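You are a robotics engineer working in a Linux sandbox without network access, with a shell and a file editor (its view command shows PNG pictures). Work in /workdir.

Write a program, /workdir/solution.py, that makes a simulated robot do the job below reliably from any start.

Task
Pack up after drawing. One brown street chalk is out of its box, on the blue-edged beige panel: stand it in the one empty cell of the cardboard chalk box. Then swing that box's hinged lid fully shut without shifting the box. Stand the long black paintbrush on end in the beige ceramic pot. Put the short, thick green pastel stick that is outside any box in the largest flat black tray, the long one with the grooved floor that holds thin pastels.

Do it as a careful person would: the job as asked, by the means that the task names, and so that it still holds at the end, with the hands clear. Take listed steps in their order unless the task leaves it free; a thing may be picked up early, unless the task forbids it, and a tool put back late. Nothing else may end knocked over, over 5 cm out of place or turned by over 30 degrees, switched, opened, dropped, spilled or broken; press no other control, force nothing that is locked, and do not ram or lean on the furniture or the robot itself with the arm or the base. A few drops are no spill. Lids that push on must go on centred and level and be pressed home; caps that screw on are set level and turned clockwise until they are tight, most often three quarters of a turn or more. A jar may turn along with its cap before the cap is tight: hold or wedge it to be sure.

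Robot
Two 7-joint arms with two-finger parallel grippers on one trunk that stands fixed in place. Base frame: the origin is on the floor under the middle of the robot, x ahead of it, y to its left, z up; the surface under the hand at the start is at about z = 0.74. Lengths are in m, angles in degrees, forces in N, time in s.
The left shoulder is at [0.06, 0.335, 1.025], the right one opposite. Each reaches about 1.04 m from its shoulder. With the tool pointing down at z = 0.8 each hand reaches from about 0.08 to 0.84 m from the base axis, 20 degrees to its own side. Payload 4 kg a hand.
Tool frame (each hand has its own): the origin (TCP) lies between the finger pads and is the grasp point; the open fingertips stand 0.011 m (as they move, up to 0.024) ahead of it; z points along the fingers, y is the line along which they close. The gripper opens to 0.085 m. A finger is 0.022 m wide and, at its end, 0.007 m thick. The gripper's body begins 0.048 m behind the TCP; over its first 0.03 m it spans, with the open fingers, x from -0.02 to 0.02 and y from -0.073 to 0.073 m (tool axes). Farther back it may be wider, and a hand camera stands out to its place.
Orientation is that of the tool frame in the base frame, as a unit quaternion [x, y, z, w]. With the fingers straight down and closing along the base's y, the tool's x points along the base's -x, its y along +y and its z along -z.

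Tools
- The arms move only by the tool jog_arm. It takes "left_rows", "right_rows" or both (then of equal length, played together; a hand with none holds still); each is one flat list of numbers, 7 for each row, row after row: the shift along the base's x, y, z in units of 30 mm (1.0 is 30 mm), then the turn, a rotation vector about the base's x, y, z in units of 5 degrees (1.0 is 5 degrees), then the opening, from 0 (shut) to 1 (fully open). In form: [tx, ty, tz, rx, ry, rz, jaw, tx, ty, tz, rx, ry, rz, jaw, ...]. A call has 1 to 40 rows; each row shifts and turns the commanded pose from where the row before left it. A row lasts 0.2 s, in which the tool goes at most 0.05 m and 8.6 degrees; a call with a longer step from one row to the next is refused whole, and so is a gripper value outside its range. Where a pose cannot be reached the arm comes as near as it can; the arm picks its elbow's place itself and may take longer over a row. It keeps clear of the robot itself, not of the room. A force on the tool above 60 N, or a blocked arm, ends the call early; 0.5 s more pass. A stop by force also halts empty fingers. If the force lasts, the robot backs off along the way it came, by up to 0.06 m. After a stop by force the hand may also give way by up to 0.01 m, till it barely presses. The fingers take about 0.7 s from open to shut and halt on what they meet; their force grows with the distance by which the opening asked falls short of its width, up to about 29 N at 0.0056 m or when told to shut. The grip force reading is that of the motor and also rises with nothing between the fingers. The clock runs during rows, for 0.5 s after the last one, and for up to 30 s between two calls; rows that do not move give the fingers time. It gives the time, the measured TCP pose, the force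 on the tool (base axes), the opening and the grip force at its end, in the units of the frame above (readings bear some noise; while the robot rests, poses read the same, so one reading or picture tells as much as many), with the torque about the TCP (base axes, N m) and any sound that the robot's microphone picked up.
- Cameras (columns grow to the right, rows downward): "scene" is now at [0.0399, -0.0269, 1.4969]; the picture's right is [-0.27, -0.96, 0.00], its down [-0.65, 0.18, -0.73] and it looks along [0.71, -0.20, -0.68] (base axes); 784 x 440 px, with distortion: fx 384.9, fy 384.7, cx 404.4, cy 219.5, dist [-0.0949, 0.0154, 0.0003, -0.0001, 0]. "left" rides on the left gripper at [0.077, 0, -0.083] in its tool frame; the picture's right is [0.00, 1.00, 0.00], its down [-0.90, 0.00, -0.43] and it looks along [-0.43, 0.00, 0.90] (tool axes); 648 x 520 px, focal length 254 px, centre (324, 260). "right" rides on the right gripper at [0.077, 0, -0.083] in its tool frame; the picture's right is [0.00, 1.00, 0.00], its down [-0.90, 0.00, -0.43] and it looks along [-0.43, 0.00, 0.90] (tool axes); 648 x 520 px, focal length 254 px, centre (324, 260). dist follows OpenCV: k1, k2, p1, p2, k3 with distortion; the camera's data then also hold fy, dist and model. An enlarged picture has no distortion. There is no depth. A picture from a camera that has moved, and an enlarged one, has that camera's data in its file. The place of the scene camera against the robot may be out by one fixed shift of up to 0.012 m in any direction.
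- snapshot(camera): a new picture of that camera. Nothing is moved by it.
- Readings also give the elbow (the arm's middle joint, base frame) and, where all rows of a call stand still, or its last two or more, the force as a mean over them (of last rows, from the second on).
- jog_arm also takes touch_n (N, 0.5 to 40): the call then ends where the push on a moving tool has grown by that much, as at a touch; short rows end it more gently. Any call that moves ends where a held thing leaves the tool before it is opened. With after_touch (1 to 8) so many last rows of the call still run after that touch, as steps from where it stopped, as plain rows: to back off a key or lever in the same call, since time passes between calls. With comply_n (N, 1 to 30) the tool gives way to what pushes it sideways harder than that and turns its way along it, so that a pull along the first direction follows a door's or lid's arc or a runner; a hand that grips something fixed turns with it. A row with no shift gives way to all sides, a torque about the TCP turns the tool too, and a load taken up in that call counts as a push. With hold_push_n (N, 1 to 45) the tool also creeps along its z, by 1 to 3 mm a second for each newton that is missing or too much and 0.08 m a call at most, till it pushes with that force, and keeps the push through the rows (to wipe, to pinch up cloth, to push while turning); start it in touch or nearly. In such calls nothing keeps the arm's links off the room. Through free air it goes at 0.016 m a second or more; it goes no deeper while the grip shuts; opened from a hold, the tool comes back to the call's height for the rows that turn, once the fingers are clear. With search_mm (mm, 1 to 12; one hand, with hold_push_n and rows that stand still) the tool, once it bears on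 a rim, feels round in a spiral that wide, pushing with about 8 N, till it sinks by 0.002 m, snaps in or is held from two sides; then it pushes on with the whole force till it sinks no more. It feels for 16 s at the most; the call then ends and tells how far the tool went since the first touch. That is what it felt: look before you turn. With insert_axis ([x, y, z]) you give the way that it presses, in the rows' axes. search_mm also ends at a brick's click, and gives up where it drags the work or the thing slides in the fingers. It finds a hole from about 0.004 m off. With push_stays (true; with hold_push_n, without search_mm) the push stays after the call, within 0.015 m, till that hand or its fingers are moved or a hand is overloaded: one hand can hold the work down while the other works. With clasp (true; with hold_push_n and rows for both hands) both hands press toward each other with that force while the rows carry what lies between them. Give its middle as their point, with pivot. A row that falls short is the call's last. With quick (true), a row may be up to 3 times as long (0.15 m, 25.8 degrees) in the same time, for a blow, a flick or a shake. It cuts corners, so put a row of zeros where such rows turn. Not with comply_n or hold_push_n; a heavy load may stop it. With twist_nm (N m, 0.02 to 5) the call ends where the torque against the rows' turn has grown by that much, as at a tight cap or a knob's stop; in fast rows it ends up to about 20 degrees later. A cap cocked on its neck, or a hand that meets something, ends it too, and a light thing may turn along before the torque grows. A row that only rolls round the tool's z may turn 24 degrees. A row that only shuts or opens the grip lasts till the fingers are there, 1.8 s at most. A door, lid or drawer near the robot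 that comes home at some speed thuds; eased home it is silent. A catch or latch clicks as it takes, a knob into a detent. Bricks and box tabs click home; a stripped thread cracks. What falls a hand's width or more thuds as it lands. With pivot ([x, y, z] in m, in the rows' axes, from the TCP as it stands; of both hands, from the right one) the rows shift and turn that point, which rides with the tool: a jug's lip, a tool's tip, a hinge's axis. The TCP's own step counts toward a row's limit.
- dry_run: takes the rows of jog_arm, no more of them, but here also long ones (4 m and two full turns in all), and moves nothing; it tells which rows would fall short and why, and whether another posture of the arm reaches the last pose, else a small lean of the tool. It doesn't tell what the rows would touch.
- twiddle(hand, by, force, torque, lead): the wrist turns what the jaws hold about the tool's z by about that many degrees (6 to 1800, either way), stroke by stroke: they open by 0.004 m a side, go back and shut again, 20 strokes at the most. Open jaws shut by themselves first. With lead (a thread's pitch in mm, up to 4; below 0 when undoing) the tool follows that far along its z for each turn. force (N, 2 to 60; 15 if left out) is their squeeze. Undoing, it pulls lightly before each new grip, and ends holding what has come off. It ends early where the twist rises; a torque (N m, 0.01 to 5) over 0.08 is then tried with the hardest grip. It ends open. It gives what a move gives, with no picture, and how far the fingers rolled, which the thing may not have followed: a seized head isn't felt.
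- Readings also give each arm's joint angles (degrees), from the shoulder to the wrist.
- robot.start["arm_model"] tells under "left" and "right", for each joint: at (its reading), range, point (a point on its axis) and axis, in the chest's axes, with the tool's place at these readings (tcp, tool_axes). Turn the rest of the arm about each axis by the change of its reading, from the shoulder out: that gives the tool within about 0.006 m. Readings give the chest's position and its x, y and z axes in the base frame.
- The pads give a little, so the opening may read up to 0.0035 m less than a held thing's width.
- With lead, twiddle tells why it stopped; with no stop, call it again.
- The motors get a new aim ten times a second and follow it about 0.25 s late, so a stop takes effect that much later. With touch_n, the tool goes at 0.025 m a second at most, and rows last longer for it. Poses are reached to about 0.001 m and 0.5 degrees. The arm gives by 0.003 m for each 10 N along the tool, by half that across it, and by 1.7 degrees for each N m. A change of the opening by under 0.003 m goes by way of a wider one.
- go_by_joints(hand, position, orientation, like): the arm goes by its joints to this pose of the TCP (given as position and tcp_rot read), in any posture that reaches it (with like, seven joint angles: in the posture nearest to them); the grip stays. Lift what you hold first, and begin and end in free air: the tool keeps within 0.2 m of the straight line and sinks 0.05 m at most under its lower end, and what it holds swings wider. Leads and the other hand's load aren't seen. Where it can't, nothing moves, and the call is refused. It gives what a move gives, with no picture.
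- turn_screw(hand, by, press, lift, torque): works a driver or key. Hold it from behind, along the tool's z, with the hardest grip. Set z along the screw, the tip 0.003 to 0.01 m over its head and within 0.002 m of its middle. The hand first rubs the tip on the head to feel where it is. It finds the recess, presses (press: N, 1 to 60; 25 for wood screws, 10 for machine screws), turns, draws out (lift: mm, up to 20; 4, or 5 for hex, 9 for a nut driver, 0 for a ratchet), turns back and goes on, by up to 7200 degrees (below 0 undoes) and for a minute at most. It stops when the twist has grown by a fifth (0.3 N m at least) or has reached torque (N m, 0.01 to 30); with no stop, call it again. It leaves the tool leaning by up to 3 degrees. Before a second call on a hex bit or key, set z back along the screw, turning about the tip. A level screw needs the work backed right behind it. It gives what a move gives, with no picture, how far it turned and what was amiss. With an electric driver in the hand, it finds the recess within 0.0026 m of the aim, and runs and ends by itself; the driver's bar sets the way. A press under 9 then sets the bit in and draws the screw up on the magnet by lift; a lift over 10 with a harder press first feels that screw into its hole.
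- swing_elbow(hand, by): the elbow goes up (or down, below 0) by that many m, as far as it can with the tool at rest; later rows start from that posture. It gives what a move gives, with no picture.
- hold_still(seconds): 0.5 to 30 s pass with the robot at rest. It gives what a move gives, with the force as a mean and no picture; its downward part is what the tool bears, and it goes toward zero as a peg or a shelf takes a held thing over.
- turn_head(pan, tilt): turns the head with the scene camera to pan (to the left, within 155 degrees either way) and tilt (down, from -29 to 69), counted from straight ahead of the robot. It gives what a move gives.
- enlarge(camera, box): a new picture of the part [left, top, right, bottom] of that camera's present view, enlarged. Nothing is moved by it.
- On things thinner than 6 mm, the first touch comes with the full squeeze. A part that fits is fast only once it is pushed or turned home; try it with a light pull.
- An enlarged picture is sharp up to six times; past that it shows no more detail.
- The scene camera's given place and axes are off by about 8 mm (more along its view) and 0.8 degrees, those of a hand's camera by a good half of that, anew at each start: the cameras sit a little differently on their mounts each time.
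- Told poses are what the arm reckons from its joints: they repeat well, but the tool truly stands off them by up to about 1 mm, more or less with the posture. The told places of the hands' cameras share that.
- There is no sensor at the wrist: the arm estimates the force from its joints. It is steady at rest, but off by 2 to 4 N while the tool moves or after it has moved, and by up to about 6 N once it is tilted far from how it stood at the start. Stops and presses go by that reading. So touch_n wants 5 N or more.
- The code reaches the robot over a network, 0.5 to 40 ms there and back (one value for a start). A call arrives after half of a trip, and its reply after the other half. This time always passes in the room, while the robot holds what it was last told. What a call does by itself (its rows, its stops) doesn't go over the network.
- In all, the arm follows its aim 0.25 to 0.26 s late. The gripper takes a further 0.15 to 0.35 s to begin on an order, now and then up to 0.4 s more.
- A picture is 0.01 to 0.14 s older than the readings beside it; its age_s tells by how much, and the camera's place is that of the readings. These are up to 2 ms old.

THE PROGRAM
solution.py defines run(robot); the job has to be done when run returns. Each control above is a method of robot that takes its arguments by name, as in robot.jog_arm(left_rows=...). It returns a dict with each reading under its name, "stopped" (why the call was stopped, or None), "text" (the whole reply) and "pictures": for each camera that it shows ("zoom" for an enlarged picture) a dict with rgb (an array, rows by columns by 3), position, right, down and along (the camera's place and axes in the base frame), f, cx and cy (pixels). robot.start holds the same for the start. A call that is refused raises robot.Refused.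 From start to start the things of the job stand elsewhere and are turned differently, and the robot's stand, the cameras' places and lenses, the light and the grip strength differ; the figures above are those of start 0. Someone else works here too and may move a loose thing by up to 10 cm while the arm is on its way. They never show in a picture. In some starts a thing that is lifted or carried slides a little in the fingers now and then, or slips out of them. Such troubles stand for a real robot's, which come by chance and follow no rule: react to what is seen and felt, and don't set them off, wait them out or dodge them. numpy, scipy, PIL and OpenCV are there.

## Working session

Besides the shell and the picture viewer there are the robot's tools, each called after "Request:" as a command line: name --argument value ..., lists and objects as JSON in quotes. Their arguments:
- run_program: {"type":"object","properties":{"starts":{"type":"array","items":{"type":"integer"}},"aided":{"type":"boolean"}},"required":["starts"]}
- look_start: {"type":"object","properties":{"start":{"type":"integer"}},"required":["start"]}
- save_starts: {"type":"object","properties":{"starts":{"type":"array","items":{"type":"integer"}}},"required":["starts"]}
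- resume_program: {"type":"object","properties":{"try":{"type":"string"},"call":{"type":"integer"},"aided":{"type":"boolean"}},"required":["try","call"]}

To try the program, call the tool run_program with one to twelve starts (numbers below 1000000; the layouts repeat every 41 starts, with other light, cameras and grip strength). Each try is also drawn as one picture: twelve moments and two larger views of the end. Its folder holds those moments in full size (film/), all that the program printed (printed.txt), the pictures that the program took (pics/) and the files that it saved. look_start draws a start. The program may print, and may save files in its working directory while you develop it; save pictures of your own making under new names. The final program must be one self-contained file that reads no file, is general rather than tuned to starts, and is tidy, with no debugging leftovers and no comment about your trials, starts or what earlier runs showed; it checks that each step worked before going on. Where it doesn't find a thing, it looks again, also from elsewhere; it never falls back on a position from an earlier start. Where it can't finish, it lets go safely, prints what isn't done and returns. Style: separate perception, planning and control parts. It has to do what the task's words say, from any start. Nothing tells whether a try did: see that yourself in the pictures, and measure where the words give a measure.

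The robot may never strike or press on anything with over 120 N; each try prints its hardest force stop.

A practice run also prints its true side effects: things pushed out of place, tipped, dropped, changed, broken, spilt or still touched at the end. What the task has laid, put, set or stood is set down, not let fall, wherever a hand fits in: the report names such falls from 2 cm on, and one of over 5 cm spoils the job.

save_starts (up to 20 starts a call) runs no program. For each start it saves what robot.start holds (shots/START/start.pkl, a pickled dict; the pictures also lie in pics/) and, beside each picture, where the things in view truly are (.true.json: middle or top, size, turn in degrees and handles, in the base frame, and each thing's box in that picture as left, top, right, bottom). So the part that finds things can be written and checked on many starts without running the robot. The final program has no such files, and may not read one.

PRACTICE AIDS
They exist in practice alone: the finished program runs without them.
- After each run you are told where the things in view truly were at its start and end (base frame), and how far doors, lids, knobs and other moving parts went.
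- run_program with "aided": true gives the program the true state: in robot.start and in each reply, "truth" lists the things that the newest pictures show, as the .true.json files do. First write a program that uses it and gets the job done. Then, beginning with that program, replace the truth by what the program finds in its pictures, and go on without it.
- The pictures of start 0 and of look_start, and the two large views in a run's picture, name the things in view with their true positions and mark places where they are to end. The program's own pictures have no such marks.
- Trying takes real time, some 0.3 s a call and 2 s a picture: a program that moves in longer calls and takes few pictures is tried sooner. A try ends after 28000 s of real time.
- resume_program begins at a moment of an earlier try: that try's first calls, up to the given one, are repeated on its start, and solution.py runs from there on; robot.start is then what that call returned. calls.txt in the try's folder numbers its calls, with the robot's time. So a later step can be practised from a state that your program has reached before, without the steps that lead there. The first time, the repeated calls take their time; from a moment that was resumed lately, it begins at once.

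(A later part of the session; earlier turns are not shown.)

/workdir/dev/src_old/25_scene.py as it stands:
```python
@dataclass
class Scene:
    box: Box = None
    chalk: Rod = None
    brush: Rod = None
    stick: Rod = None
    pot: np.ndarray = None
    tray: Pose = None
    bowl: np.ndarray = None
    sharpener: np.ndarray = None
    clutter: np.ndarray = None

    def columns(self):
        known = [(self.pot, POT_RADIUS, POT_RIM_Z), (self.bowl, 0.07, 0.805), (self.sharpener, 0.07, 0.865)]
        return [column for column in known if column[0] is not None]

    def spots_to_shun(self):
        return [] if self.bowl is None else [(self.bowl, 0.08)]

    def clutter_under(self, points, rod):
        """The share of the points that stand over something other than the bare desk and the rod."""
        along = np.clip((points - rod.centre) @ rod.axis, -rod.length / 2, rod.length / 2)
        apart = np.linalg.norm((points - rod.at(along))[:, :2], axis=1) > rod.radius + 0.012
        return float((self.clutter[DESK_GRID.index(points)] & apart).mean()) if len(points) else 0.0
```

```bash
cd /workdir/dev; cat src/40_control.py src/50_task.py
```

```text
# ======================================================================================
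# Control
# ======================================================================================

ROW_SHIFT, ROW_TURN, ROWS_PER_CALL = 0.03, 5.0, 40
GUARD_FORCE, TOUCH_FORCE = 8.0, 5.0


class Failed(Exception):
    """A step did not work; the message tells what was seen or felt."""


class Rig:
    """The link to the robot, with its newest readings."""

    def __init__(self, robot):
        self.robot, self.readings = robot, robot.start
        chest = Pose(np.array(robot.start["chest position"]), np.array(robot.start["chest axes"]).T)
        self.left, self.right = (Arm(self, side, Chain(robot.start["arm_model"][side], chest)) for side in ("left", "right"))
        self.arms = (self.left, self.right)

    def command(self, name, **arguments):
        """Runs one control and tells why it stopped early, if it did."""
        try:
            self.readings = getattr(self.robot, name)(**arguments)
        except self.robot.Refused as refusal:
            raise Failed(f"{name} was refused: {refusal}") from refusal
        return self.readings["stopped"]

    def wait(self, seconds):
        self.command("hold_still", seconds=seconds)


class Camera:
    """One of the robot's cameras, with what has been learnt of its errors and its colours."""

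    def __init__(self, rig, name, arm=None):
        self.robot, self.name, self.arm = rig.robot, name, arm
        self.told = View.of(rig.robot.start["pictures"][name])
        self.mount = arm.pose.inverse() @ self.told.camera if arm else None
        self.fix, self.desk = Pose(np.zeros(3), np.eye(3)), None

    def corrected(self, view):
        return replace(view, camera=view.camera @ self.fix, desk=self.desk)

    def whole(self):
        self.told = View.of(self.robot.snapshot(camera=self.name)["pictures"][self.name])
        return self.corrected(self.told)

    def close_up(self, points):
        """An enlarged picture of the part of the view that holds the points."""
        if self.arm:
            self.told = replace(self.told, camera=self.arm.pose @ self.mount)
        size = np.array(self.told.rgb.shape[1::-1], float)
        pixels = np.clip(self.corrected(self.told).project(points), 0, size)
        low, high = pixels.min(0), pixels.max(0)
        half = size / 2 * np.clip(((high - low) / size).max(), 1 / 6, 1)
        middle = np.clip((low + high) / 2, half, size - half)
        box = [int(round(edge)) for edge in (*(middle - half), *(middle + half))]
        return self.corrected(View.of(self.robot.enlarge(camera=self.name, box=box)["pictures"]["zoom"]))

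    def close_up_around(self, point, reach):
        return self.close_up(point + reach * np.array([level(heading) for heading in range(0, 360, 45)]))

    def adopt(self, true_pose):
        """Learns the camera's error from its true pose at the newest picture."""
        self.fix = self.told.camera.inverse() @ true_pose


class Arm:
    def __init__(self, rig, side, chain):
        self.rig, self.side, self.chain = rig, side, chain
        self.jaw = min(self.width / FULL_OPENING, 1.0)

    def reading(self, name):
        return np.array(self.rig.readings[f"{self.side}_{name}"], float)

    @property
    def pose(self):
        return Pose(self.reading("position"), Rotation.from_quat(self.reading("tcp_rot")).as_matrix())

    @property
    def joints(self):
        return self.reading("joint angles")

    @property
    def width(self):
        return float(self.reading("width"))

    def jog(self, rows, **options):
        numbers = [float(number) for row in rows for number in (*row, self.jaw)]
        return self.rig.command("jog_arm", **{f"{self.side}_rows": numbers}, **options)

    def follow(self, poses, touch=None):
        """Goes through poses, one a row. With `touch` (N) it may end at a touch, and tells whether it did."""
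        options = {"touch_n": touch} if touch else {}
        poses = list(poses)
        while poses:
            rows, last = [], self.pose
            while poses and len(rows) < ROWS_PER_CALL:
                step = between(last, poses[0], 0.045, 8.0)
                rows.append([*(step[0].p - last.p) / ROW_SHIFT, *turn_vector(step[0].R @ last.R.T) / ROW_TURN])
                last = step[0] if len(step) > 1 else poses.pop(0)
            stopped = self.jog(rows, **options)
            if stopped and touch and "as much as was asked" in stopped:
                return True
            distance, angle = self.pose.gap_to(last)
            if stopped or distance > 0.008 or angle > 4:
                raise Failed(stopped or f"the {self.side} hand fell short by {distance:.3f} m and {angle:.0f} degrees")
        return False

    def line(self, pose, step=0.03, touch=None):
        return self.follow(between(self.pose, pose, step), touch)

    def settle(self, pose, slack=0.0004, tries=4):
        """Edges the tool sideways until it stands within `slack` of the pose, as seen from above."""
        for _ in range(tries):
            miss = (pose.p - self.pose.p) * [1, 1, 0]
            if np.linalg.norm(miss) <= slack:
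                break
            self.jog([[*0.7 * miss / ROW_SHIFT, 0, 0, 0]])

    def set_opening(self, opening):
        self.jaw = float(np.clip(opening / FULL_OPENING, 0, 1))
        self.jog([[0] * 6] * 4)

    def take_posture(self, pose, joints):
        stopped = self.rig.command("go_by_joints", hand=self.side, position=pose.p.tolist(),
                                   orientation=Rotation.from_matrix(pose.R).as_quat().tolist(), like=list(map(float, joints)))
        if stopped or self.pose.gap_to(pose)[0] > 0.01:
            raise Failed(stopped or f"the {self.side} hand did not arrive")


@dataclass
class Load:
    """A rod in a hand."""
    arm: Arm
    held: Rod       # in the tool's frame
    home: Pose      # where the tool was when it took the rod


class Mover:
    """Moves one arm at a time clear of the scene, and keeps track of what it holds."""

    def __init__(self, rig, scene):
        self.rig, self.scene = rig, scene
        self.load = None

    def router(self, arm, slack=False):
        return Router(arm.chain, Relief(self.scene.box, self.scene.columns()), slack)

    def body(self, arm):
        points = hand_points(arm.width)
        return np.vstack([points, load_points(self.load.held)]) if self.load else points

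    def rise(self, arm):
        start = arm.pose
        if start.p[2] < ENTRY_Z - 0.01:
            arm.follow([arm.chain.drawn_in(pose, max(EASY_REACH, arm.chain.reach(start) - (pose.p[2] - start.p[2]) / 5))
                        for pose in between(start, start.raised(ENTRY_Z - start.p[2]))])

    def park(self, arms):
        for arm in arms:
            pose = parking_pose(arm.chain)
            if arm.pose.gap_to(pose)[0] > 0.02:
                self.rise(arm)
                arm.take_posture(pose, arm.chain.postures(pose)[0])

    def enter(self, arm, entry, joints, opening=None):
        """Brings the arm into a posture high above the desk, with the other arm out of the way."""
        self.park(other for other in self.rig.arms if other is not arm)
        self.rise(arm)
        if opening is not None and abs(arm.width - opening) > 0.003:
            arm.set_opening(opening)
        arm.take_posture(entry, joints)

    def travel(self, arm, pose):
        found = self.router(arm, slack=True).route(arm.joints, arm.pose, [pose], self.body(arm))
        if found is None:
            raise Failed(f"there is no clear way for the {arm.side} hand")
        arm.follow(found[0])

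    def come_down(self, arm, poses, opening=None):
        """Comes from above to one of the poses; an early one is taken unless it strains the arm."""
        router, body = self.router(arm), self.body(arm) if opening is None else hand_points(opening)
        ways = [(strain + 0.1 * rank, pose, joints) for rank, pose in enumerate(poses) for _, joints, strain in router.ways_in(pose, body)]
        if not ways:
            raise Failed(f"the {arm.side} hand can't get where it is needed")
        _, pose, joints = min(ways, key=lambda way: way[0])
        self.enter(arm, router.entry(pose), joints, opening)
        self.travel(arm, pose)

    def carry(self, goal):
        arm = self.load.arm
        for slack in (False, True):
            found = self.router(arm, slack).carry(arm.joints, arm.pose, goal, self.body(arm), self.scene.spots_to_shun())
            if found:
                arm.follow(found[0])
                return
        self.come_down(arm, [goal])

    def pick_up(self, arm, rod, grasp):
        arm.set_opening(0)
        if not -0.009 < arm.width - grasp.width(rod) < 0.006:
            raise Failed(f"the fingers shut to {arm.width:.4f} m, not to {grasp.width(rod):.4f} m")
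        self.load = Load(arm, grasp.held(rod, arm.pose), arm.pose)
        arm.line(self.router(arm).above(arm.pose, 0.035), 0.012)

    def release(self):
        arm, self.load = self.load.arm, None
        arm.set_opening(arm.width + 0.012)

    def lower(self, goal, leeway):
        """Lowers the load from just above a goal until it rests; a touch more than `leeway` above the goal fails."""
        arm = self.load.arm
        for _ in range(2):
            if not arm.line(goal.raised(0.008), 0.005, TOUCH_FORCE):
                arm.line(goal.raised(-0.008), 0.0015, TOUCH_FORCE)
            if arm.pose.p[2] < goal.p[2] + leeway:
                return
            arm.line(arm.pose.raised(0.01), 0.005)
        raise Failed("the load met something on its way down")

    def set_down(self, goal):
        """Lays the load down and lifts the hand off it. Gives the rod as it should lie now."""
        arm = self.load.arm
        self.carry(self.router(arm).above(goal, 0.03))
        self.lower(goal, 0.015)
        rod = self.load.held.carried(goal)
        self.release()
        arm.line(self.router(arm).above(arm.pose, 0.04), 0.012)
        return rod

    def free_hands(self):
        """Lays a load back where it was taken, or else on what is under it, and opens empty fingers."""
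        if self.load and self.load.arm.width > 0.003:
            arm = self.load.arm
            try:
                arm.line(self.router(arm).above(arm.pose, 0.06), 0.012)
                self.set_down(self.load.home)
            except Failed:
                if self.load:
                    arm.line(arm.pose.raised(DESK_Z - arm.pose.p[2]), 0.005, TOUCH_FORCE)
                    self.release()
        self.load = None
        for arm in self.rig.arms:
            if arm.jaw == 0:
                arm.set_opening(arm.width + 0.012)


# ======================================================================================
# The task
# ======================================================================================

ATTEMPTS = 4


class Job:
    def __init__(self, robot):
        self.rig, self.scene = Rig(robot), Scene()
        self.eyes, self.mover = Eyes(self.rig, self.scene), Mover(self.rig, self.scene)

    def nearest_arm(self, point):
        return min(self.rig.arms, key=lambda arm: np.linalg.norm(point - arm.chain.shoulder))

    # Finding and taking things

    def look_round(self):
        self.mover.park(self.rig.arms)
        if self.eyes.head.desk is None:
            self.eyes.face_desk()
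        self.eyes.survey()

    def ready_camera(self, arm):
        """Calibrates a hand's camera before its first use."""
        if self.eyes.hands[arm].desk is not None:
            return
        for spot in backdrops(self.scene, arm.chain):
            self.mover.come_down(arm, facing(arm.chain, spot, 0.0, 0.12, (65, 80)), FULL_OPENING)
            if self.eyes.calibrate(arm):
                return
        raise Failed(f"the {arm.side} hand's camera doesn't show the fingertips clearly")

    def search(self, name, seek):
        """Seeks a thing with the head's camera, then with the hands' from several places."""
        found = seek(self.eyes.head)
        for arm in self.rig.arms:
            for point in lookouts(arm.chain):
                if found is None:
                    self.ready_camera(arm)
                    self.mover.come_down(arm, facing(arm.chain, point, 0.0, 0.0, (65, 80)), FULL_OPENING)
                    found = seek(self.eyes.hands[arm])
        if found is None:
            raise Failed(f"the {name} isn't found")
        return found

    def find_rod(self, kind):
        return self.search(kind.name, lambda camera: seek_rod(camera, kind, self.scene.box))

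    def fetch(self, arm, kind, rod, grasps, goals, plunge=0.0):
        """Takes a lying rod in a way that leads to one of the goals, and gives that goal.

        A rod that can't be taken so where it lies is first laid on the bare desk.
        """
        for _ in range(ATTEMPTS + 2):
            carrier, transfer = arm, plan_transfer(self.mover.router(arm), self.scene, rod, grasps(rod), goals, plunge)
            direct = transfer is not None
            if not direct:
                carrier, transfer = self.plan_relay(arm, kind, rod, min(grasps(rod), key=lambda grasp: grasp.cost))
            rod, arrived = self.home_in(carrier, kind, rod, transfer)
            if arrived:
                self.mover.pick_up(carrier, rod, transfer.grasp)
                if direct:
                    return transfer.goal
                rod = self.mover.set_down(transfer.goal)
                rod = self.look_at_rod(carrier, kind, kind.lying(rod.centre, heading_of(rod.axis), DESK_Z))
        raise Failed(f"the {kind.name} doesn't stay where it can be taken")

    def plan_relay(self, arm, kind, rod, last_grasp):
        rests = desk_rests(self.scene, self.mover.router(arm), rod, last_grasp)
        for carrier in sorted(self.rig.arms, key=lambda other: other is not arm):
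            transfer = plan_transfer(self.mover.router(carrier), self.scene, rod, fetching_grasps(rod),
                                     lambda grasp, rod: lay_down_poses(grasp, rod, rests))
            if transfer:
                return carrier, transfer
        raise Failed(f"neither hand can take the {kind.name} where it lies")

    def look_at_rod(self, arm, kind, guess):
        rod = rod_near(self.eyes.hands[arm].whole(), kind, guess, self.scene.box)
        if rod is None:
            raise Failed(f"the {kind.name} is no longer where it was seen")
        return rod

    def home_in(self, arm, kind, rod, transfer):
        """Brings the open fingers round a rod, looking on the way.

        Gives the rod as last seen and whether the fingers are round it; they aren't if it lies too far from the plan.
        """
        grasp, planned = transfer.grasp, transfer.grasp.pose(rod)
        router, body = self.mover.router(arm), hand_points(grasp.opening(rod))
        self.ready_camera(arm)
        self.mover.enter(arm, transfer.entry, transfer.entry_joints, grasp.opening(rod))
        for height in (0.12, 0.035, 0.035, 0.035):
            aimed = grasp.pose(rod)
            self.mover.travel(arm, router.above(aimed, height))
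            rod = self.look_at_rod(arm, kind, rod)
            pose = grasp.pose(rod)
            if not (pose.is_near(planned, 0.02, 15) and router.fits(pose, body)):
                break
            if height < 0.1 and pose.is_near(aimed, 0.005, 5):
                if self.straddle(arm, kind, rod, pose):
                    return rod, True
                arm.line(router.above(pose, height), 0.012)
        return rod, False

    def straddle(self, arm, kind, rod, pose):
        """Lowers the open fingers round a rod; tells whether they got down and it is still there."""
        if arm.line(pose, 0.005, GUARD_FORCE):
            if arm.pose.p[2] > pose.p[2] + 0.004:
                return False
            arm.line(arm.pose.raised(0.0012))
        seen = measure_lying(self.eyes.hands[arm].whole(), kind, rod)
        return seen is None or np.linalg.norm(seen.centre - rod.centre) < 0.01

    # The chalk

    def stand_chalk(self):
        scene = self.scene
        scene.box = self.search("open chalk box", seek_box)
        arm = self.nearest_arm(scene.box.middle)
        chalk = self.find_rod(CHALK)
        self.ready_camera(arm)
        self.mover.come_down(arm, box_viewing_poses(scene.box), FULL_OPENING)
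        self.eyes.inspect_box(arm)
        self.fetch(arm, CHALK, chalk, standing_grasps,
                   lambda grasp, rod: [(chalk_over_cell(scene.box, grasp.held(rod), 0.04), 0.0)], plunge=0.09)
        load = self.mover.load
        self.mover.carry(chalk_over_cell(scene.box, load.held, 0.04))
        for _ in range(ATTEMPTS):
            self.hover_over_cell(load)
            if self.insert_chalk(arm, scene.box, load.held.towards(UP)):
                self.mover.release()
                arm.line(arm.pose.raised(0.09), 0.012)
                return
            arm.line(arm.pose.raised(0.04), 0.012)
        raise Failed("the chalk doesn't go into its cell")

    def hover_over_cell(self, load):
        """Brings the chalk's foot just over the empty cell, measuring until the aim holds."""
        arm = load.arm
        for _ in range(ATTEMPTS):
            load.held = self.eyes.chalk_at_box(arm, load.held)
            hover = chalk_over_cell(self.scene.box, load.held, 0.01)
            if arm.pose.is_near(hover, 0.004, 2):
                return
            arm.line(hover, 0.012, GUARD_FORCE)
        raise Failed("the chalk doesn't keep still over its cell")

    def insert_chalk(self, arm, box, held):
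        """Lowers the chalk into the cell until the fingers meet its neighbours; tells whether it went in."""
        def foot():
            return box.pose.inverse().apply(held.carried(arm.pose).at(held.length / 2)) - [*box.cell_xy(*box.empty_cell), 0]

        def shift_to(x, y):
            arm.settle(arm.pose.moved(box.pose.R @ ([x, y, 0] - foot() * [1, 1, 0])))

        def sinks_to(z, step):
            return not arm.line(arm.pose.raised(z - foot()[2]), step, TOUCH_FORCE)

        inward = -np.sign(box.cell_xy(*box.empty_cell)[1])
        arm.line(chalk_over_cell(box, held, 0.004), 0.004)
        shift_to(0, 0.0008 * inward)
        if not sinks_to(DIVIDER_Z + 0.004, 0.0012):
            return False
        for x, y in ((0, -0.0003), (0, -0.0013), (0.0012, -0.0003), (-0.0012, -0.0003), (0, 0.0008)):
            shift_to(x, y * inward)
            if sinks_to(DIVIDER_Z - 0.009, 0.0008):
                sinks_to(BOX_FLOOR_Z + 0.01, 0.002)
                return True
            arm.line(arm.pose.raised(0.005), 0.002)
        return False

    # The lid

    def shut_lid(self):
        """Hooks the shut fingers behind the lid, follows its arc and eases it home."""
        box = self.scene.box
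        arm = self.nearest_arm(box.middle)
        self.mover.come_down(arm, lid_poses(box, [box.lid_angle], 0.04, 0.17), 0.0)
        if arm.line(lid_poses(box, [box.lid_angle], 0.04)[0], 0.012, GUARD_FORCE):
            raise Failed("the hand met something behind the lid")
        if arm.follow(lid_poses(box, np.arange(box.lid_angle, 6, -3.0)), GUARD_FORCE):
            raise Failed("the lid is held up on its way")
        arm.line(lid_poses(box, [0], -0.002)[0], 0.0008, TOUCH_FORCE)

    # The brush

    def stand_brush(self):
        scene = self.scene
        scene.brush_top, scene.pot = None, self.search("pot", seek_pot)
        arm = self.nearest_arm(scene.pot)
        brush = self.find_rod(BRUSH)
        self.ready_camera(arm)
        self.mover.come_down(arm, facing(arm.chain, scene.pot, 0.1, 0.125, (50, 40)), FULL_OPENING)
        self.eyes.measure_pot(arm)
        ahead = heading_of(scene.pot - arm.chain.shoulder)
        goal = self.fetch(arm, BRUSH, brush, brush_grasps, lambda grasp, rod: [
            (brush_in_pot(scene.pot, grasp.held(rod), ahead + extra, 0.11), abs(extra) / 40) for extra in (0, -15, 15, -30, 30)], plunge=0.11)
        held, heading = self.mover.load.held, heading_of(goal.R[:, 2])
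        self.hover_over_pot(arm, held, heading)
        self.mover.lower(brush_in_pot(scene.pot, held, heading), 0.02)
        self.mover.release()
        scene.brush_top = scene.pot + 0.045 * level(heading)
        arm.line(arm.pose.moved(-0.08 * arm.pose.R[:, 2]), 0.015)

    def hover_over_pot(self, arm, held, heading):
        """Brings the brush's foot over the pot, and sees that the pot is still there."""
        for _ in range(ATTEMPTS):
            hover = brush_in_pot(self.scene.pot, held, heading, 0.11)
            self.mover.carry(hover)
            pot = pot_near(self.eyes.head, self.scene.pot)
            if pot is None:
                self.mover.carry(hover.moved(0.13 * unit((arm.chain.shoulder - hover.p) * [1, 1, 0])))
                pot = pot_near(self.eyes.head, self.scene.pot)
                self.mover.carry(hover)
            if pot is None:
                break
            if np.linalg.norm(pot - self.scene.pot) < 0.005:
                return
            self.scene.pot = pot
        raise Failed("the pot isn't seen under the brush")

    # The pastel stick

    def put_stick(self):
        scene = self.scene
        shoulders = [arm.chain.shoulder for arm in self.rig.arms]
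        stick = self.find_rod(STICK)
        scene.tray_spot = self.search("empty part of the grooved tray", lambda camera: seek_tray_spot(camera, shoulders))
        rests = tray_rests(scene.tray_spot)
        self.mover.set_down(self.fetch(self.nearest_arm(scene.tray_spot.middle), STICK, stick, fetching_grasps,
                                       lambda grasp, rod: lay_down_poses(grasp, rod, rests)))

    # Running the steps

    def attempt(self, name, action):
        """Runs an action and gives its result; if it fails, tells why and gives None."""
        try:
            return action()
        except Failed as trouble:
            print(f"{name}: {trouble}")
            return None

    def achieve(self, name, step, check):
        """Tries a step until the cameras show it done; tells whether they did."""
        for _ in range(ATTEMPTS):
            for action in (step, self.mover.free_hands, self.look_round):
                self.attempt(name, action)
            if self.scene.box and self.attempt(name, check):
                return True
        print(f"Not done: {name}")
        return False

    def run(self):
        self.attempt("look round", self.look_round)
        if self.achieve("stand the chalk in its box", self.stand_chalk, self.eyes.box_is_full):
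            self.achieve("shut the lid", self.shut_lid, self.eyes.lid_is_shut)
        else:
            print("Not done: shut the lid")
        self.achieve("stand the brush in the pot", self.stand_brush, self.eyes.brush_is_in_pot)
        self.achieve("put the green stick in the tray", self.put_stick, self.eyes.stick_is_in_tray)


def run(robot):
    Job(robot).run()
```

```bash
cd /workdir/dev; cat src/45_eyes.py src/25_scene.py src/35_grasps.py
```

```text
# ======================================================================================
# Looking: which pictures to take, and what to read from them
# ======================================================================================

def seek_box(camera):
    """The open box anywhere in a camera's view, or None."""
    rough = find_open_box(camera.whole(), DESK_GRID)
    fit = rough and measure_box(camera.close_up(rough.corners(0.03)), rough, [1e-4] * 3 + [0.3] * 3)
    return fit and fit[1]


def seek_pot(camera):
    """The middle of the pot's rim anywhere in a camera's view, or None."""
    rough = find_pot(camera.whole(), DESK_GRID)
    return None if rough is None else pot_near(camera, rough)


def pot_near(camera, guess):
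    return find_pot(camera.close_up_around(guess, 0.14), Grid.around(guess, 0.16, 0.001))


def seek_rod(camera, kind, box):
    """A rod of this kind that lies in the open anywhere in a camera's view, or None."""
    view = camera.whole()
    allowed = open_ground(view) & beside_box(view, box, DESK_GRID, DESK_Z + kind.radius)
    for guess in lying_candidates(view, kind, DESK_GRID, DESK_Z, allowed):
        floor = floor_under(view, guess.centre) if kind is CHALK else DESK_Z
        close = camera.close_up_around(guess.centre, kind.length / 2 + 0.04)
        rod = measure_lying(close, kind, kind.lying(guess.centre, heading_of(guess.axis), floor))
        if rod:
            return rod
    return None


def rod_near(view, kind, guess, box):
    """The rod where it was last seen or as far from there as it may have been moved, or None."""
    rod = measure_lying(view, kind, guess)
    if rod is None:
        grid = Grid.around(guess.centre, kind.length / 2 + 0.14, 0.002)
        others = lying_candidates(view, kind, grid, guess.foot_z, beside_box(view, box, grid, guess.centre[2]))
        rod = next(filter(None, (measure_lying(view, kind, other) for other in others)), None)
    if rod and kind is CHALK:
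        rod = measure_chalk(view, rod) or rod
    return rod if rod is None or kind is BRUSH else rod.towards(guess.axis)


def seek_tray_spot(camera, shoulders):
    """The roomiest empty part of the grooved tray that is in reach, or None."""
    def distance(point):
        return min(np.linalg.norm((point - shoulder)[:2]) for shoulder in shoulders)

    def spot_near(point):
        return find_tray_spot(camera.close_up_around(point, 0.14), point)

    spots = [spot_near(point) for point in tray_candidates(camera.whole()) if distance(point) < 0.95]
    spots = [spot for spot in spots if distance(spot.middle) < 0.9 and spot.room > 0.015]
    best = spots and spot_near(max(spots, key=lambda spot: spot.room).middle)
    return best if best and best.room > 0.02 else None


class Eyes:
    """The three cameras, and the looks that keep them in agreement with each other and with the hands."""

    def __init__(self, rig, scene):
        self.rig, self.scene = rig, scene
        self.head = Camera(rig, "scene")
        self.hands = {arm: Camera(rig, arm.side, arm) for arm in rig.arms}

    def face_desk(self):
        way = DESK_GRID.points(DESK_Z).mean((0, 1)) - self.head.told.camera.p
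        self.rig.command("turn_head", pan=float(heading_of(way)), tilt=float(angle_between(way, way * [1, 1, 0])))
        self.head.desk = desk_colour(self.head.whole(), DESK_GRID.points(DESK_Z)[::5, ::5].reshape(-1, 3))

    def survey(self):
        """Notes the bare parts of the desk and the tall things on it."""
        view = self.head.whole()
        self.scene.clutter = ~bare_desk(view)
        for name, place in (("pot", find_pot(view, DESK_GRID)), ("bowl", find_bowl(view)), ("sharpener", find_sharpener(view))):
            if place is not None:
                setattr(self.scene, name, place)

    def calibrate(self, arm):
        """Learns a hand camera's true place from the open fingertips over the bare desk; tells whether it could."""
        camera = self.hands[arm]
        view = camera.whole()
        fitted, share = fit_camera_to_fingers(view, arm.pose)
        if share > 0.7:
            points = DESK_GRID.points(DESK_Z)[~self.scene.clutter][::7]
            camera.adopt(fitted.camera)
            camera.desk = desk_colour(fitted, points[np.linalg.norm((points - arm.pose.p)[:, :2], axis=1) < 0.25])
        return share > 0.7

    def box_from_both(self, arm, points, blockers):
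        """Measures the box from a hand and makes the head agree with that. Gives both views and the box."""
        fit = measure_box(self.hands[arm].close_up(points), self.scene.box, [0.001] * 3 + [0.3] * 3, blockers)
        if fit is None:
            raise Failed(f"the {arm.side} hand's camera doesn't show the open box")
        near, box = fit
        fit = measure_box(self.head.close_up(points), box, SCENE_CAMERA_SPREAD, blockers)
        if fit is None:
            raise Failed("the head's camera doesn't show the open box")
        far = replace(fit[0], camera=box.pose @ fit[1].pose.inverse() @ fit[0].camera)
        self.head.adopt(far.camera)
        return near, far, box

    def inspect_box(self, arm):
        """Measures the box and finds its empty cell."""
        near, far, box = self.box_from_both(arm, self.scene.box.corners(0.025), finger_blockers(arm.pose, arm.width))
        empty = empty_cells([near, far], box)
        if len(empty) != 1:
            raise Failed(f"the box shows {len(empty)} empty cells")
        self.scene.box = replace(box, empty_cell=empty[0])

    def chalk_at_box(self, arm, held):
        """Measures the box and, against it, the chalk in the hand. Gives the chalk in the tool's frame."""
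        chalk = held.carried(arm.pose)
        points = np.vstack([self.scene.box.corners(0.008), chalk.surface()])
        near, far, self.scene.box = self.box_from_both(arm, points, [chalk, *finger_blockers(arm.pose, arm.width)])
        chalk, share = fit_chalk([near, far], chalk, [0.005] * 3 + [6] * 3, (0.008, 0.005, 0.003, 0.002, 0.0012, 0.001))
        if share < 0.45:
            raise Failed("the chalk isn't seen clearly in the hand")
        return chalk.carried(arm.pose.inverse())

    def box_from_head(self):
        box = self.scene.box
        lid = box.lid_point(np.array([-0.6, 0.6]) * BOX_WIDTH, LID_LENGTH + 0.01, box.lid_angle)
        return self.head.close_up(np.vstack([box.corners(0.02), lid]))

    def box_is_full(self):
        """Also notes how far the lid stands open."""
        fit = measure_box(self.box_from_head(), self.scene.box, [1e-4] * 3 + [0.01] * 3)
        if fit is None:
            return False
        view, box = fit
        self.scene.box = replace(box, lid_angle=measure_lid(view, box, np.arange(80.0, 120.0))[0])
        return not empty_cells([view], box)

    def lid_is_shut(self):
        view, box = self.box_from_head(), self.scene.box
        angle, clarity = measure_lid(view, box, np.arange(0.0, 30.0))
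        shut = angle < 3 and clarity > 0.3 and len(empty_cells([view], box)) > len(Box.cells()) - 3
        if shut:
            self.scene.box = replace(box, lid_angle=0.0)
        return shut

    def measure_pot(self, arm):
        """Measures the pot from a hand and makes the head agree with that."""
        pot = pot_near(self.hands[arm], self.scene.pot)
        if pot is None:
            raise Failed(f"the {arm.side} hand's camera doesn't show the pot")
        self.scene.pot, from_head = pot, pot_near(self.head, pot)
        if from_head is not None:
            self.head.adopt(self.head.corrected(self.head.told).camera.moved(pot - from_head))

    def brush_is_in_pot(self):
        if self.scene.pot is None:
            return False
        view = self.head.close_up_around(self.scene.pot, 0.08)
        pot = find_pot(view, Grid.around(self.scene.pot, 0.06, 0.001))
        return black_in_pot(view, self.scene.pot if pot is None else pot) > 0.03

    def stick_is_in_tray(self):
        spot = self.scene.tray_spot
        if spot is None:
            return False
        view, grid = self.head.close_up_around(spot.middle, 0.1), Grid.around(spot.middle, 0.08, 0.001)
        return any(measure_lying(view, STICK, guess) for guess in lying_candidates(view, STICK, grid, TRAY_FLOOR_Z))

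@dataclass
class Scene:
    """What has been seen of the desk so far."""
    clutter: np.ndarray = None      # the cells of the desk grid that aren't seen to be bare
    box: Box = None
    pot: np.ndarray = None
    bowl: np.ndarray = None
    sharpener: np.ndarray = None
    tray_spot: TraySpot = None
    brush_top: np.ndarray = None    # the middle of what stands out of the pot

    def columns(self):
        """Upright things as (place, radius, top)."""
        known = [(self.pot, POT_RADIUS, POT_RIM_Z), (self.bowl, BOWL_RADIUS, BOWL_RIM_Z + 0.005),
                 (self.sharpener, SHARPENER_RADIUS + 0.008, SHARPENER_TOP_Z), (self.brush_top, 0.05, POT_FLOOR_Z + 0.2)]
        return [column for column in known if column[0] is not None]

    def spots_to_shun(self):
        """Where a thing that slips from the fingers would be lost, as (place, radius)."""
        return [] if self.bowl is None else [(self.bowl, BOWL_RADIUS + 0.004)]

    def clutter_under(self, points, rod):
        """The share of the points that stand over something other than the bare desk and the rod on it."""
        if not len(points) or rod.foot_z > DESK_Z + 0.004:
            return 0.0
        along = np.clip((points - rod.centre) @ rod.axis, -rod.length / 2, rod.length / 2)
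        apart = np.linalg.norm((points - rod.at(along))[:, :2], axis=1) > rod.radius + 0.012
        return float((self.clutter[DESK_GRID.index(points)] & apart).mean())


# ======================================================================================
# Planning: grasps and set-downs
# ======================================================================================

@dataclass
class Grasp:
    """A way to take a lying rod. The tool's heading is the rod's heading plus `skew`."""
    skew: float
    dip: float
    camera_up: bool
    station: float = 0.0    # where along the rod the middle of the pads bears
    cost: float = 0.0
    spare: float = 0.026    # how much wider than the rod the fingers open

    @property
    def by_ends(self):
        return abs(wrapped(self.skew, 180)) > 55

    def width(self, rod):
        return rod.length if self.by_ends else 2 * rod.radius

    def opening(self, rod):
        slant = abs(np.sin(np.radians(self.skew))) * rod.length
        return min(FULL_OPENING, max(self.width(rod), slant) + self.spare)

    def pose(self, rod):
        """The tool pose with the fingertips just above the support and the pads centred on the station."""
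        sin, cos = np.sin(np.radians(self.dip)), np.cos(np.radians(self.dip))
        lead = fingertip_lead(self.width(rod))
        corner_ahead, corner_below = lead * cos - PAD_HALF_WIDTH * sin, lead * sin + PAD_HALF_WIDTH * cos
        depth = rod.radius - TIP_GAP
        ahead = min(depth * sin / max(cos, 1e-6), 2 * PAD_HALF_WIDTH * sin)
        chord_middle = corner_ahead + (ahead - depth * cos / sin) / 2
        heading = heading_of(rod.axis) + self.skew
        tcp = rod.at(self.station) - chord_middle * level(heading) + (corner_below - depth) * UP
        return Pose(tcp, aim(heading, self.dip, self.camera_up))

    def held(self, rod, tool=None):
        """The rod in the tool's frame, once the fingers have centred it and squared it to their pads."""
        held = rod.carried((tool or self.pose(rod)).inverse())
        return replace(held, centre=held.centre * [1, 0, 1], axis=unit(held.axis * ([0, 1, 0] if self.by_ends else [1, 0, 1])))


CHALK_DIP = 35.0        # the hand leans this much from the chalk's line, at the desk and in the box
CHALK_STATION = 0.027  # the pads hold the chalk this far from its middle


def also_narrow(grasps):
    """The grasps, and at a cost the same with the fingers barely open, for tight places."""
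    return [*grasps, *(replace(grasp, spare=0.013, cost=grasp.cost + 0.8) for grasp in grasps)]


def fetching_grasps(rod):
    """Ways to take a rod to lay it down elsewhere; a skewed grasp drags it, so it costs more."""
    if rod.length < FULL_OPENING:
        ways = ([(side, extra, 0.0) for side in (0, 180) for extra in (0, -15, 15, -30, 30)]
                + [(side, extra, 0.0) for side in (90, 270) for extra in (0, -4, 4, -8, 8, -12, 12, -16, 16, -20, 20, -26, 26)])
    else:
        ways = [(side, 0, station) for side in (0, 180) for station in np.arange(-0.09, 0.1, 0.015)]
    return also_narrow([Grasp(side + extra, dip, camera_up, station,
                              abs(extra) / 5 + abs(station) / 0.04 + ((dip - 70) / 40) ** 2 + side % 180 / 180)
                        for side, extra, station in ways for dip in (28, 40, 50, 60, 70, 80, 90) for camera_up in (True, False)])


def standing_grasps(chalk):
    """Ways to take the chalk by one end, so that the rest of it can go down into a cell."""
    return [Grasp(0, CHALK_DIP, True, -CHALK_STATION), Grasp(180, CHALK_DIP, True, CHALK_STATION)]


def brush_grasps(brush):
    """Ways to take the brush on its thick part, the camera over the bristles."""
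    return also_narrow([Grasp(180, dip, False, station, abs(dip - 82) / 20 + abs(station - 0.025) / 0.02)
                        for dip in (90, 80, 70, 100) for station in (0.025, 0.035, 0.017, 0.05, 0.065)])


def load_points(held):
    return held.surface(int(held.length / 0.012) + 2, 6)


def lay_down_poses(grasp, rod, targets):
    """Tool poses, each with a cost, that lay a grasped rod as one of the (rod, cost) targets."""
    pose, held = grasp.pose(rod), grasp.held(rod)
    heading = heading_of(pose.R @ held.axis)
    for (target, cost), flip in itertools.product(targets, (0, 180)):
        for roll in (0, -15, 15, -30, 30) if grasp.by_ends else (0,):
            R = turn(UP * (heading_of(target.axis) + flip - heading)) @ turn(level(heading) * roll) @ pose.R
            down = Pose(target.centre - R @ held.centre, R)
            if down.apply(hand_points(grasp.width(rod)))[:, 2].min() > target.foot_z + 0.001:
                yield down, cost + abs(roll) / 100 * (1 + abs(wrapped(grasp.skew, 90)) / 3)


@dataclass
class Transfer:
    """A planned pick and carry."""
    grasp: Grasp
    entry: Pose
    entry_joints: np.ndarray
    goal: Pose


def plan_transfer(router, scene, rod, grasps, goals, plunge=0.0, patience=14):
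    """The cheapest grasp and arm posture from which the rod can be carried to a goal, or None.

    goals(grasp, rod) yields (tool pose, cost). From the goal the hand has to be able to go down by `plunge`.
    """
    relief, chain = router.relief, router.chain
    options = []
    for grasp in grasps:
        pose, body = grasp.pose(rod), hand_points(grasp.opening(rod))
        if router.fits(pose, body) and pose.apply(body)[:, 2].min() > rod.foot_z:
            fingers = pose.apply(finger_points(grasp.opening(rod)))
            low = fingers[fingers[:, 2] < rod.foot_z + 0.016]
            options.append((grasp.cost + 2 * relief.crowding(pose.apply(body)) + 6 * scene.clutter_under(low, rod)
                            + max(chain.reach(pose) - EASY_REACH, 0) / 0.03, grasp))
    best = None
    for cost, grasp in sorted(options, key=lambda item: item[0]):
        if patience == 0 or (best and best[0] < cost + 1):
            break
        pose, hand = grasp.pose(rod), hand_points(grasp.width(rod))
        loaded = np.vstack([hand, load_points(grasp.held(rod))])
        ends = sorted(((extra + relief.crowding(goal.apply(loaded)) + max(chain.reach(goal) - EASY_REACH, 0) / 0.02
                        + pose.gap_to(goal)[1] / 200, goal) for goal, extra in goals(grasp, rod) if router.fits(goal, loaded)),
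                      key=lambda item: item[0])
        if not ends:
            continue
        patience -= 1
        for joints, entry_joints, strain in router.ways_in(pose, hand_points(grasp.opening(rod))):
            for extra, goal in ends[:3]:
                carry = router.carry(joints, pose, goal, loaded, scene.spots_to_shun())
                if carry and router.route(carry[1], goal, [goal.raised(-plunge)], hand[hand[:, 2] < -0.03]):
                    total = cost + extra + max(strain, carry[2]) / 2
                    if best is None or total < best[0]:
                        best = total, Transfer(grasp, router.entry(pose), entry_joints, goal)
                    break


def chalk_over_cell(box, held, gap, slant=0.0):
    """The tool pose that holds the chalk upright over the empty cell, its foot `gap` above the box's rim."""
    R = aim(heading_of(box.back) + slant, 90 - CHALK_DIP, False)
    down = held.towards(UP)
    R = turn(swing(R @ down.axis, -UP)) @ R
    return Pose(box.cell_point(BOX_RIM_Z + gap) - R @ down.at(held.length / 2), R)


BRUSH_LEAN, BRUSH_FOOT_OFFSET = 11.5, 0.007      # with its foot past the pot's middle, the brush stays this steep


def brush_in_pot(pot, held, heading, gap=0.0):
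    """The tool pose that holds the brush in the pot, leaning along a heading towards the rim."""
    R = aim(heading, BRUSH_LEAN, True)
    shaft = UP * np.cos(np.radians(BRUSH_LEAN)) + level(heading) * np.sin(np.radians(BRUSH_LEAN))
    R = turn(swing(R @ held.axis, shaft)) @ R
    foot = np.r_[pot[:2], POT_FLOOR_Z + gap] + BRUSH_FOOT_OFFSET * level(heading)
    return Pose(foot - R @ held.at(-held.length / 2), R)


def desk_rests(scene, router, rod, grasp):
    """Ways for a rod to lie on the bare desk so that this grasp is easy, each with a cost."""
    room, body = room_in(~scene.clutter, DESK_GRID), hand_points(FULL_OPENING)
    spots = DESK_GRID.points(DESK_Z + rod.radius)[::15, ::15][room[::15, ::15] > 0.05]
    rests = []
    for spot in spots[np.argsort(np.linalg.norm(spots - rod.centre, axis=1))]:
        for heading in np.arange(-60, 61, 15) + heading_of(spot - router.chain.shoulder) - grasp.skew:
            rest = replace(rod, centre=spot, axis=level(heading))
            pose = grasp.pose(rest)
            if (room[DESK_GRID.index(rest.at(np.linspace(-0.5, 0.5, 9) * rod.length))].min() > 0.04
                    and router.chain.reach(pose) < EASY_REACH - 0.02 and router.relief.crowding(pose.apply(body)) == 0):
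                rests.append((rest, np.linalg.norm(spot - rod.centre) / 0.3))
        if len(rests) > 150:
            break
    return rests


def tray_rests(spot):
    """Ways for the stick to lie in the tray, each with a cost; across the grooves it lies best."""
    return [(STICK.lying(spot.middle, spot.groove_heading + slant, TRAY_FLOOR_Z), 0.8 * (abs(slant) < 30))
            for slant in range(-75, 91, 15)]


def lid_poses(box, angles, off=0.012, radius=0.10):
    """Tool poses that put the shut fingertips `off` outside the lid at each of these angles."""
    R = aim(heading_of(box.back) + 35, 65, False)
    return [Pose(box.lid_point(0.0, radius, angle, off) - fingertip_lead(0.0) * R[:, 2], R) for angle in angles]


# ======================================================================================
# Planning: where to look from
# ======================================================================================

def parking_pose(chain):
    """Beside the head's view of the desk."""
    side = np.sign(chain.shoulder[1])
    return Pose(np.array([0.27, 0.42 * side, 1.15]), aim(20 * side, 90, True))


def facing(chain, point, back, height, dips):
    """Poses from which the hand's camera looks down on a point that lies `back` ahead of the TCP."""
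    ahead = heading_of(point - chain.shoulder)
    return [chain.drawn_in(Pose(point - back * level(ahead + extra) + height * UP, aim(ahead + extra, dip, True)))
            for extra in (0, -25, 25) for dip in dips]


def box_viewing_poses(box):
    return [Pose(box.middle - 0.03 * box.back + 0.13 * UP, aim(heading_of(box.back) + extra, dip, False))
            for extra in (0, 20, -20) for dip in (62, 75)]


def backdrops(scene, chain):
    """The widest bare parts of the desk in easy reach, the best first."""
    distance = np.linalg.norm((DESK_GRID.points(DESK_Z) - chain.shoulder)[..., :2], axis=-1)
    score = share_around(~scene.clutter, DESK_GRID, 0.06) * (distance > 0.4) * (distance < 0.8)
    return [DESK_GRID.point(column, row, DESK_Z) for row, column in itertools.islice(peaks(score, DESK_GRID, 0.08, 0.2), 4)]


def lookouts(chain):
    """Points over the desk from which one hand's camera sees all that the hand can reach."""
    side = np.sign(chain.shoulder[1])
    return [np.array([x, 0.2 * side, ENTRY_Z]) for x in (0.55, 0.85)]
```

Request:
run_program --starts '[2,15,1,3,7,8]' --aided true

```text
start 2: the program ran to its end; ended at 328 s after 156 calls; force stops 0; side effects: none; picture: runs/018_start2/film.png
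truly, at the start (base frame, m): street chalk middle [0.969, 0.212, 0.761], turned -135.0 degrees; chalk box lid middle [0.7, 0.078, 0.875], turned to 101.0 degrees (shut 0.0, open 112.0); bristle brush middle [0.718, -0.09, 0.746], turned -133.0 degrees; pencil pot middle [0.966, -0.211, 0.788], turned 9.0 degrees; soft half stick middle [0.482, -0.132, 0.747], turned -78.0 degrees; slotted pastel tray top [0.938, -0.541, 0.752], turned -135.0 degrees; street chalk middle [0.579, 0.116, 0.778], turned -149.0 degrees; street chalk middle [0.6, 0.136, 0.778], turned -149.0 degrees; street chalk middle [0.599, 0.096, 0.778], turned -149.0 degrees; street chalk middle [0.621, 0.157, 0.778], turned -149.0 degrees; street chalk middle [0.62, 0.116, 0.778], turned -149.0 degrees; street chalk middle [0.619, 0.076, 0.778], turned -149.0 degrees; street chalk middle [0.641, 0.137, 0.778], turned -149.0 degrees; street chalk middle [0.64, 0.097, 0.779], turned -149.0 degrees; street chalk middle [0.639, 0.056, 0.778], turned -149.0 degrees; street chalk middle [0.661, 0.158, 0.778], turned -149.0 degrees
truly, at the end (base frame, m): street chalk middle [0.64, 0.178, 0.778], turned -86.0 degrees; chalk box lid middle [0.649, 0.129, 0.816], turned to -0.0 degrees (shut 0.0, open 112.0); bristle brush middle [0.993, -0.203, 0.839], turned 13.0 degrees; pencil pot middle [0.967, -0.211, 0.788], turned 8.0 degrees; soft half stick middle [0.826, -0.429, 0.759], turned -150.0 degrees; slotted pastel tray top [0.938, -0.541, 0.752], turned -135.0 degrees
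truly, parts that move: chalk box lid turns from 0 (shut) to 112 (open) degrees: 101 at the start, -0 to 101 on the way, -0 at the end
robot time 327.2 calls 156 pictures 58

start 15: the program ran to its end; ended at 329 s after 156 calls; force stops 0; side effects: none; picture: runs/018_start15/film.png
truly, at the start (base frame, m): street chalk middle [0.969, 0.212, 0.761], turned -135.0 degrees; empty cell of the chalk box top [0.641, 0.178, 0.743], turned -135.0 degrees; chalk box lid middle [0.7, 0.078, 0.875], turned to 101.0 degrees (shut 0.0, open 112.0); bristle brush middle [0.682, -0.125, 0.746], turned 41.0 degrees; pencil pot middle [0.952, -0.235, 0.788], turned 111.0 degrees; soft half stick middle [0.397, 0.079, 0.747], turned -108.0 degrees; slotted pastel tray top [0.938, -0.541, 0.752], turned -135.0 degrees; street chalk middle [0.579, 0.116, 0.778], turned -149.0 degrees; street chalk middle [0.6, 0.137, 0.778], turned -149.0 degrees; street chalk middle [0.599, 0.096, 0.778], turned -149.0 degrees; street chalk middle [0.621, 0.157, 0.778], turned -149.0 degrees; street chalk middle [0.62, 0.117, 0.778], turned -149.0 degrees; street chalk middle [0.619, 0.076, 0.778], turned -149.0 degrees; street chalk middle [0.641, 0.137, 0.778], turned -149.0 degrees; street chalk middle [0.64, 0.097, 0.779], turned -149.0 degrees; street chalk middle [0.661, 0.158, 0.778], turned -149.0 degrees
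truly, at the end (base frame, m): street chalk middle [0.641, 0.179, 0.778], turned -84.0 degrees; chalk box lid middle [0.649, 0.129, 0.816], turned to -0.0 degrees (shut 0.0, open 112.0); bristle brush middle [0.979, -0.231, 0.839], turned 9.0 degrees; pencil pot middle [0.952, -0.235, 0.788], turned 111.0 degrees; soft half stick middle [0.82, -0.424, 0.759], turned 29.0 degrees; slotted pastel tray top [0.938, -0.541, 0.752], turned -135.0 degrees
truly, parts that move: chalk box lid turns from 0 (shut) to 112 (open) degrees: 101 at the start, -0 to 101.1 on the way, -0 at the end; fixative spray trigger turns from 0 (shut) to 20 (open) degrees: -0 at the start, -0 to -0 on the way, -0 at the end
robot time 328.0 calls 156 pictures 58

start 1: the program ran to its end; ended at 334 s after 155 calls; force stops 0; side effects: none; picture: runs/018_start1/film.png
truly, at the start (base frame, m): street chalk middle [0.969, 0.212, 0.761], turned -135.0 degrees; empty cell of the chalk box top [0.641, 0.178, 0.743], turned -135.0 degrees; chalk box lid middle [0.7, 0.078, 0.875], turned to 101.0 degrees (shut 0.0, open 112.0); bristle brush middle [0.679, -0.099, 0.746], turned -132.0 degrees; pencil pot middle [0.986, -0.129, 0.788], turned -78.0 degrees; soft half stick middle [0.559, 0.181, 0.747], turned 80.0 degrees; slotted pastel tray top [0.938, -0.541, 0.752], turned -135.0 degrees; street chalk middle [0.579, 0.116, 0.778], turned -149.0 degrees; street chalk middle [0.6, 0.137, 0.778], turned -149.0 degrees; street chalk middle [0.621, 0.157, 0.778], turned -149.0 degrees; street chalk middle [0.599, 0.096, 0.778], turned -149.0 degrees; street chalk middle [0.62, 0.117, 0.778], turned -149.0 degrees; electric pencil sharpener middle [0.601, -0.297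, 0.801], turned -135.0 degrees; street chalk middle [0.641, 0.137, 0.778], turned -149.0 degrees; street chalk middle [0.619, 0.076, 0.778], turned -149.0 degrees; street chalk middle [0.662, 0.199, 0.778], turned -149.0 degrees
truly, at the end (base frame, m): street chalk middle [0.641, 0.178, 0.778], turned -84.0 degrees; chalk box lid middle [0.649, 0.129, 0.816], turned to -0.0 degrees (shut 0.0, open 112.0); bristle brush middle [1.012, -0.121, 0.84], turned 14.0 degrees; pencil pot middle [0.986, -0.128, 0.788], turned -78.0 degrees; soft half stick middle [0.822, -0.428, 0.759], turned 79.0 degrees; slotted pastel tray top [0.938, -0.541, 0.752], turned -135.0 degrees
truly, parts that move: chalk box lid turns from 0 (shut) to 112 (open) degrees: 101 at the start, -0 to 101 on the way, -0 at the end; fixative spray trigger turns from 0 (shut) to 20 (open) degrees: -0 at the start, -0 to -0 on the way, -0 at the end
robot time 333.0 calls 155 pictures 60

start 3: the program ran to its end; ended at 310 s after 143 calls; force stops 0; side effects: none; picture: runs/018_start3/film.png
truly, at the start (base frame, m): street chalk middle [1.004, 0.177, 0.761], turned -135.0 degrees; empty cell of the chalk box top [0.677, 0.143, 0.743], turned -135.0 degrees; chalk box lid middle [0.735, 0.043, 0.875], turned to 101.0 degrees (shut 0.0, open 112.0); bristle brush middle [0.714, -0.134, 0.746], turned -132.0 degrees; pencil pot middle [0.974, -0.132, 0.788], turned -135.0 degrees; soft half stick middle [0.499, -0.122, 0.747], turned 136.0 degrees; street chalk middle [0.614, 0.08, 0.778], turned -149.0 degrees; street chalk middle [0.635, 0.101, 0.778], turned -149.0 degrees; street chalk middle [0.656, 0.122, 0.778], turned -149.0 degrees; street chalk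 middle [0.634, 0.06, 0.778], turned -149.0 degrees; street chalk middle [0.655, 0.081, 0.778], turned -149.0 degrees; street chalk middle [0.676, 0.102, 0.778], turned -149.0 degrees; street chalk middle [0.654, 0.04, 0.778], turned -149.0 degrees; street chalk middle [0.698, 0.163, 0.778], turned -149.0 degrees; street chalk middle [0.675, 0.061, 0.779], turned -149.0 degrees; street chalk middle [0.697, 0.123, 0.778], turned -149.0 degrees
truly, at the end (base frame, m): street chalk middle [0.677, 0.144, 0.778], turned -71.0 degrees; chalk box lid middle [0.685, 0.093, 0.816], turned to -0.0 degrees (shut 0.0, open 112.0); bristle brush middle [1.003, -0.126, 0.853], turned 15.0 degrees; pencil pot middle [0.974, -0.132, 0.788], turned -135.0 degrees; soft half stick middle [0.854, -0.46, 0.759], turned 0.0 degrees; slotted pastel tray top [0.974, -0.576, 0.752], turned -136.0 degrees
truly, parts that move: chalk box lid turns from 0 (shut) to 112 (open) degrees: 101 at the start, -0 to 101.1 on the way, -0 at the end; fixative spray trigger turns from 0 (shut) to 20 (open) degrees: -0 at the start, -0 to -0 on the way, -0 at the end
robot time 309.4 calls 143 pictures 55

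start 7: the program ran to its end; ended at 517 s after 253 calls; force stops 0; side effects: none; picture: runs/018_start7/film.png
truly, at the start (base frame, m): street chalk middle [0.969, 0.212, 0.761], turned -135.0 degrees; empty cell of the chalk box top [0.641, 0.178, 0.743], turned -135.0 degrees; chalk box lid middle [0.7, 0.078, 0.875], turned to 101.0 degrees (shut 0.0, open 112.0); bristle brush middle [0.679, -0.099, 0.746], turned -132.0 degrees; pencil pot middle [0.984, -0.246, 0.788], turned 40.0 degrees; soft half stick middle [0.56, -0.192, 0.747], turned -67.0 degrees; electric pencil sharpener middle [0.601, -0.297, 0.801], turned -135.0 degrees; street chalk middle [0.579, 0.116, 0.778], turned -149.0 degrees; street chalk middle [0.6, 0.137, 0.778], turned -149.0 degrees; street chalk middle [0.599, 0.096, 0.778], turned -149.0 degrees; street chalk middle [0.621, 0.157, 0.778], turned -149.0 degrees; street chalk middle [0.62, 0.117, 0.778], turned -149.0 degrees; street chalk middle [0.619, 0.076, 0.778], turned -149.0 degrees; street chalk middle [0.641, 0.137, 0.778], turned -149.0 degrees; shavings tray middle [0.592, -0.288, 0.765], turned -135.0 degrees; street chalk middle [0.64, 0.097, 0.779], turned -149.0 degrees
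truly, at the end (base frame, m): chalk box lid middle [0.649, 0.129, 0.816], turned to -0.0 degrees (shut 0.0, open 112.0); bristle brush middle [1.019, -0.243, 0.85], turned 179.0 degrees; pencil pot middle [0.98, -0.246, 0.788], turned 41.0 degrees; soft half stick middle [0.826, -0.43, 0.759], turned -14.0 degrees; slotted pastel tray top [0.938, -0.541, 0.752], turned -135.0 degrees
truly, parts that move: chalk box lid turns from 0 (shut) to 112 (open) degrees: 101 at the start, -0 to 101 on the way, -0 at the end; fixative spray trigger turns from 0 (shut) to 20 (open) degrees: -0 at the start, -0 to -0 on the way, -0 at the end
stand the brush in the pot: the brush isn't found
stand the brush in the pot: the brush isn't found
stand the brush in the pot: the brush isn't found
Not done: stand the brush in the pot
robot time 516.3 calls 253 pictures 135

start 8: the program ran to its end; ended at 292 s after 139 calls; force stops 0; side effects: none; picture: runs/018_start8/film.png
truly, at the start (base frame, m): street chalk middle [0.969, 0.212, 0.761], turned -135.0 degrees; empty cell of the chalk box top [0.641, 0.178, 0.743], turned -135.0 degrees; chalk box lid middle [0.7, 0.078, 0.875], turned to 101.0 degrees (shut 0.0, open 112.0); bristle brush middle [0.679, -0.099, 0.746], turned -132.0 degrees; pencil pot middle [0.96, -0.222, 0.788], turned 17.0 degrees; soft half stick middle [0.532, 0.026, 0.747], turned -136.0 degrees; slotted pastel tray top [0.938, -0.541, 0.752], turned -135.0 degrees; electric pencil sharpener middle [0.601, -0.297, 0.801], turned -135.0 degrees; street chalk middle [0.579, 0.116, 0.778], turned -149.0 degrees; shavings tray middle [0.592, -0.288, 0.765], turned -135.0 degrees; street chalk middle [0.6, 0.137, 0.778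], turned -149.0 degrees; street chalk middle [0.599, 0.096, 0.778], turned -149.0 degrees; street chalk middle [0.621, 0.157, 0.778], turned -149.0 degrees; street chalk middle [0.62, 0.117, 0.778], turned -149.0 degrees; street chalk middle [0.619, 0.076, 0.778], turned -149.0 degrees; street chalk middle [0.641, 0.137, 0.778], turned -149.0 degrees
truly, at the end (base frame, m): street chalk middle [0.642, 0.178, 0.778], turned -85.0 degrees; chalk box lid middle [0.649, 0.129, 0.816], turned to -0.0 degrees (shut 0.0, open 112.0); bristle brush middle [0.99, -0.218, 0.853], turned 7.0 degrees; pencil pot middle [0.96, -0.222, 0.788], turned 17.0 degrees; soft half stick middle [0.823, -0.429, 0.759], turned -149.0 degrees; slotted pastel tray top [0.938, -0.541, 0.752], turned -135.0 degrees
truly, parts that move: chalk box lid turns from 0 (shut) to 112 (open) degrees: 101 at the start, -0 to 101 on the way, -0 at the end; fixative spray trigger turns from 0 (shut) to 20 (open) degrees: -0 at the start, -0 to -0 on the way, -0 at the end
robot time 291.1 calls 139 pictures 53
```

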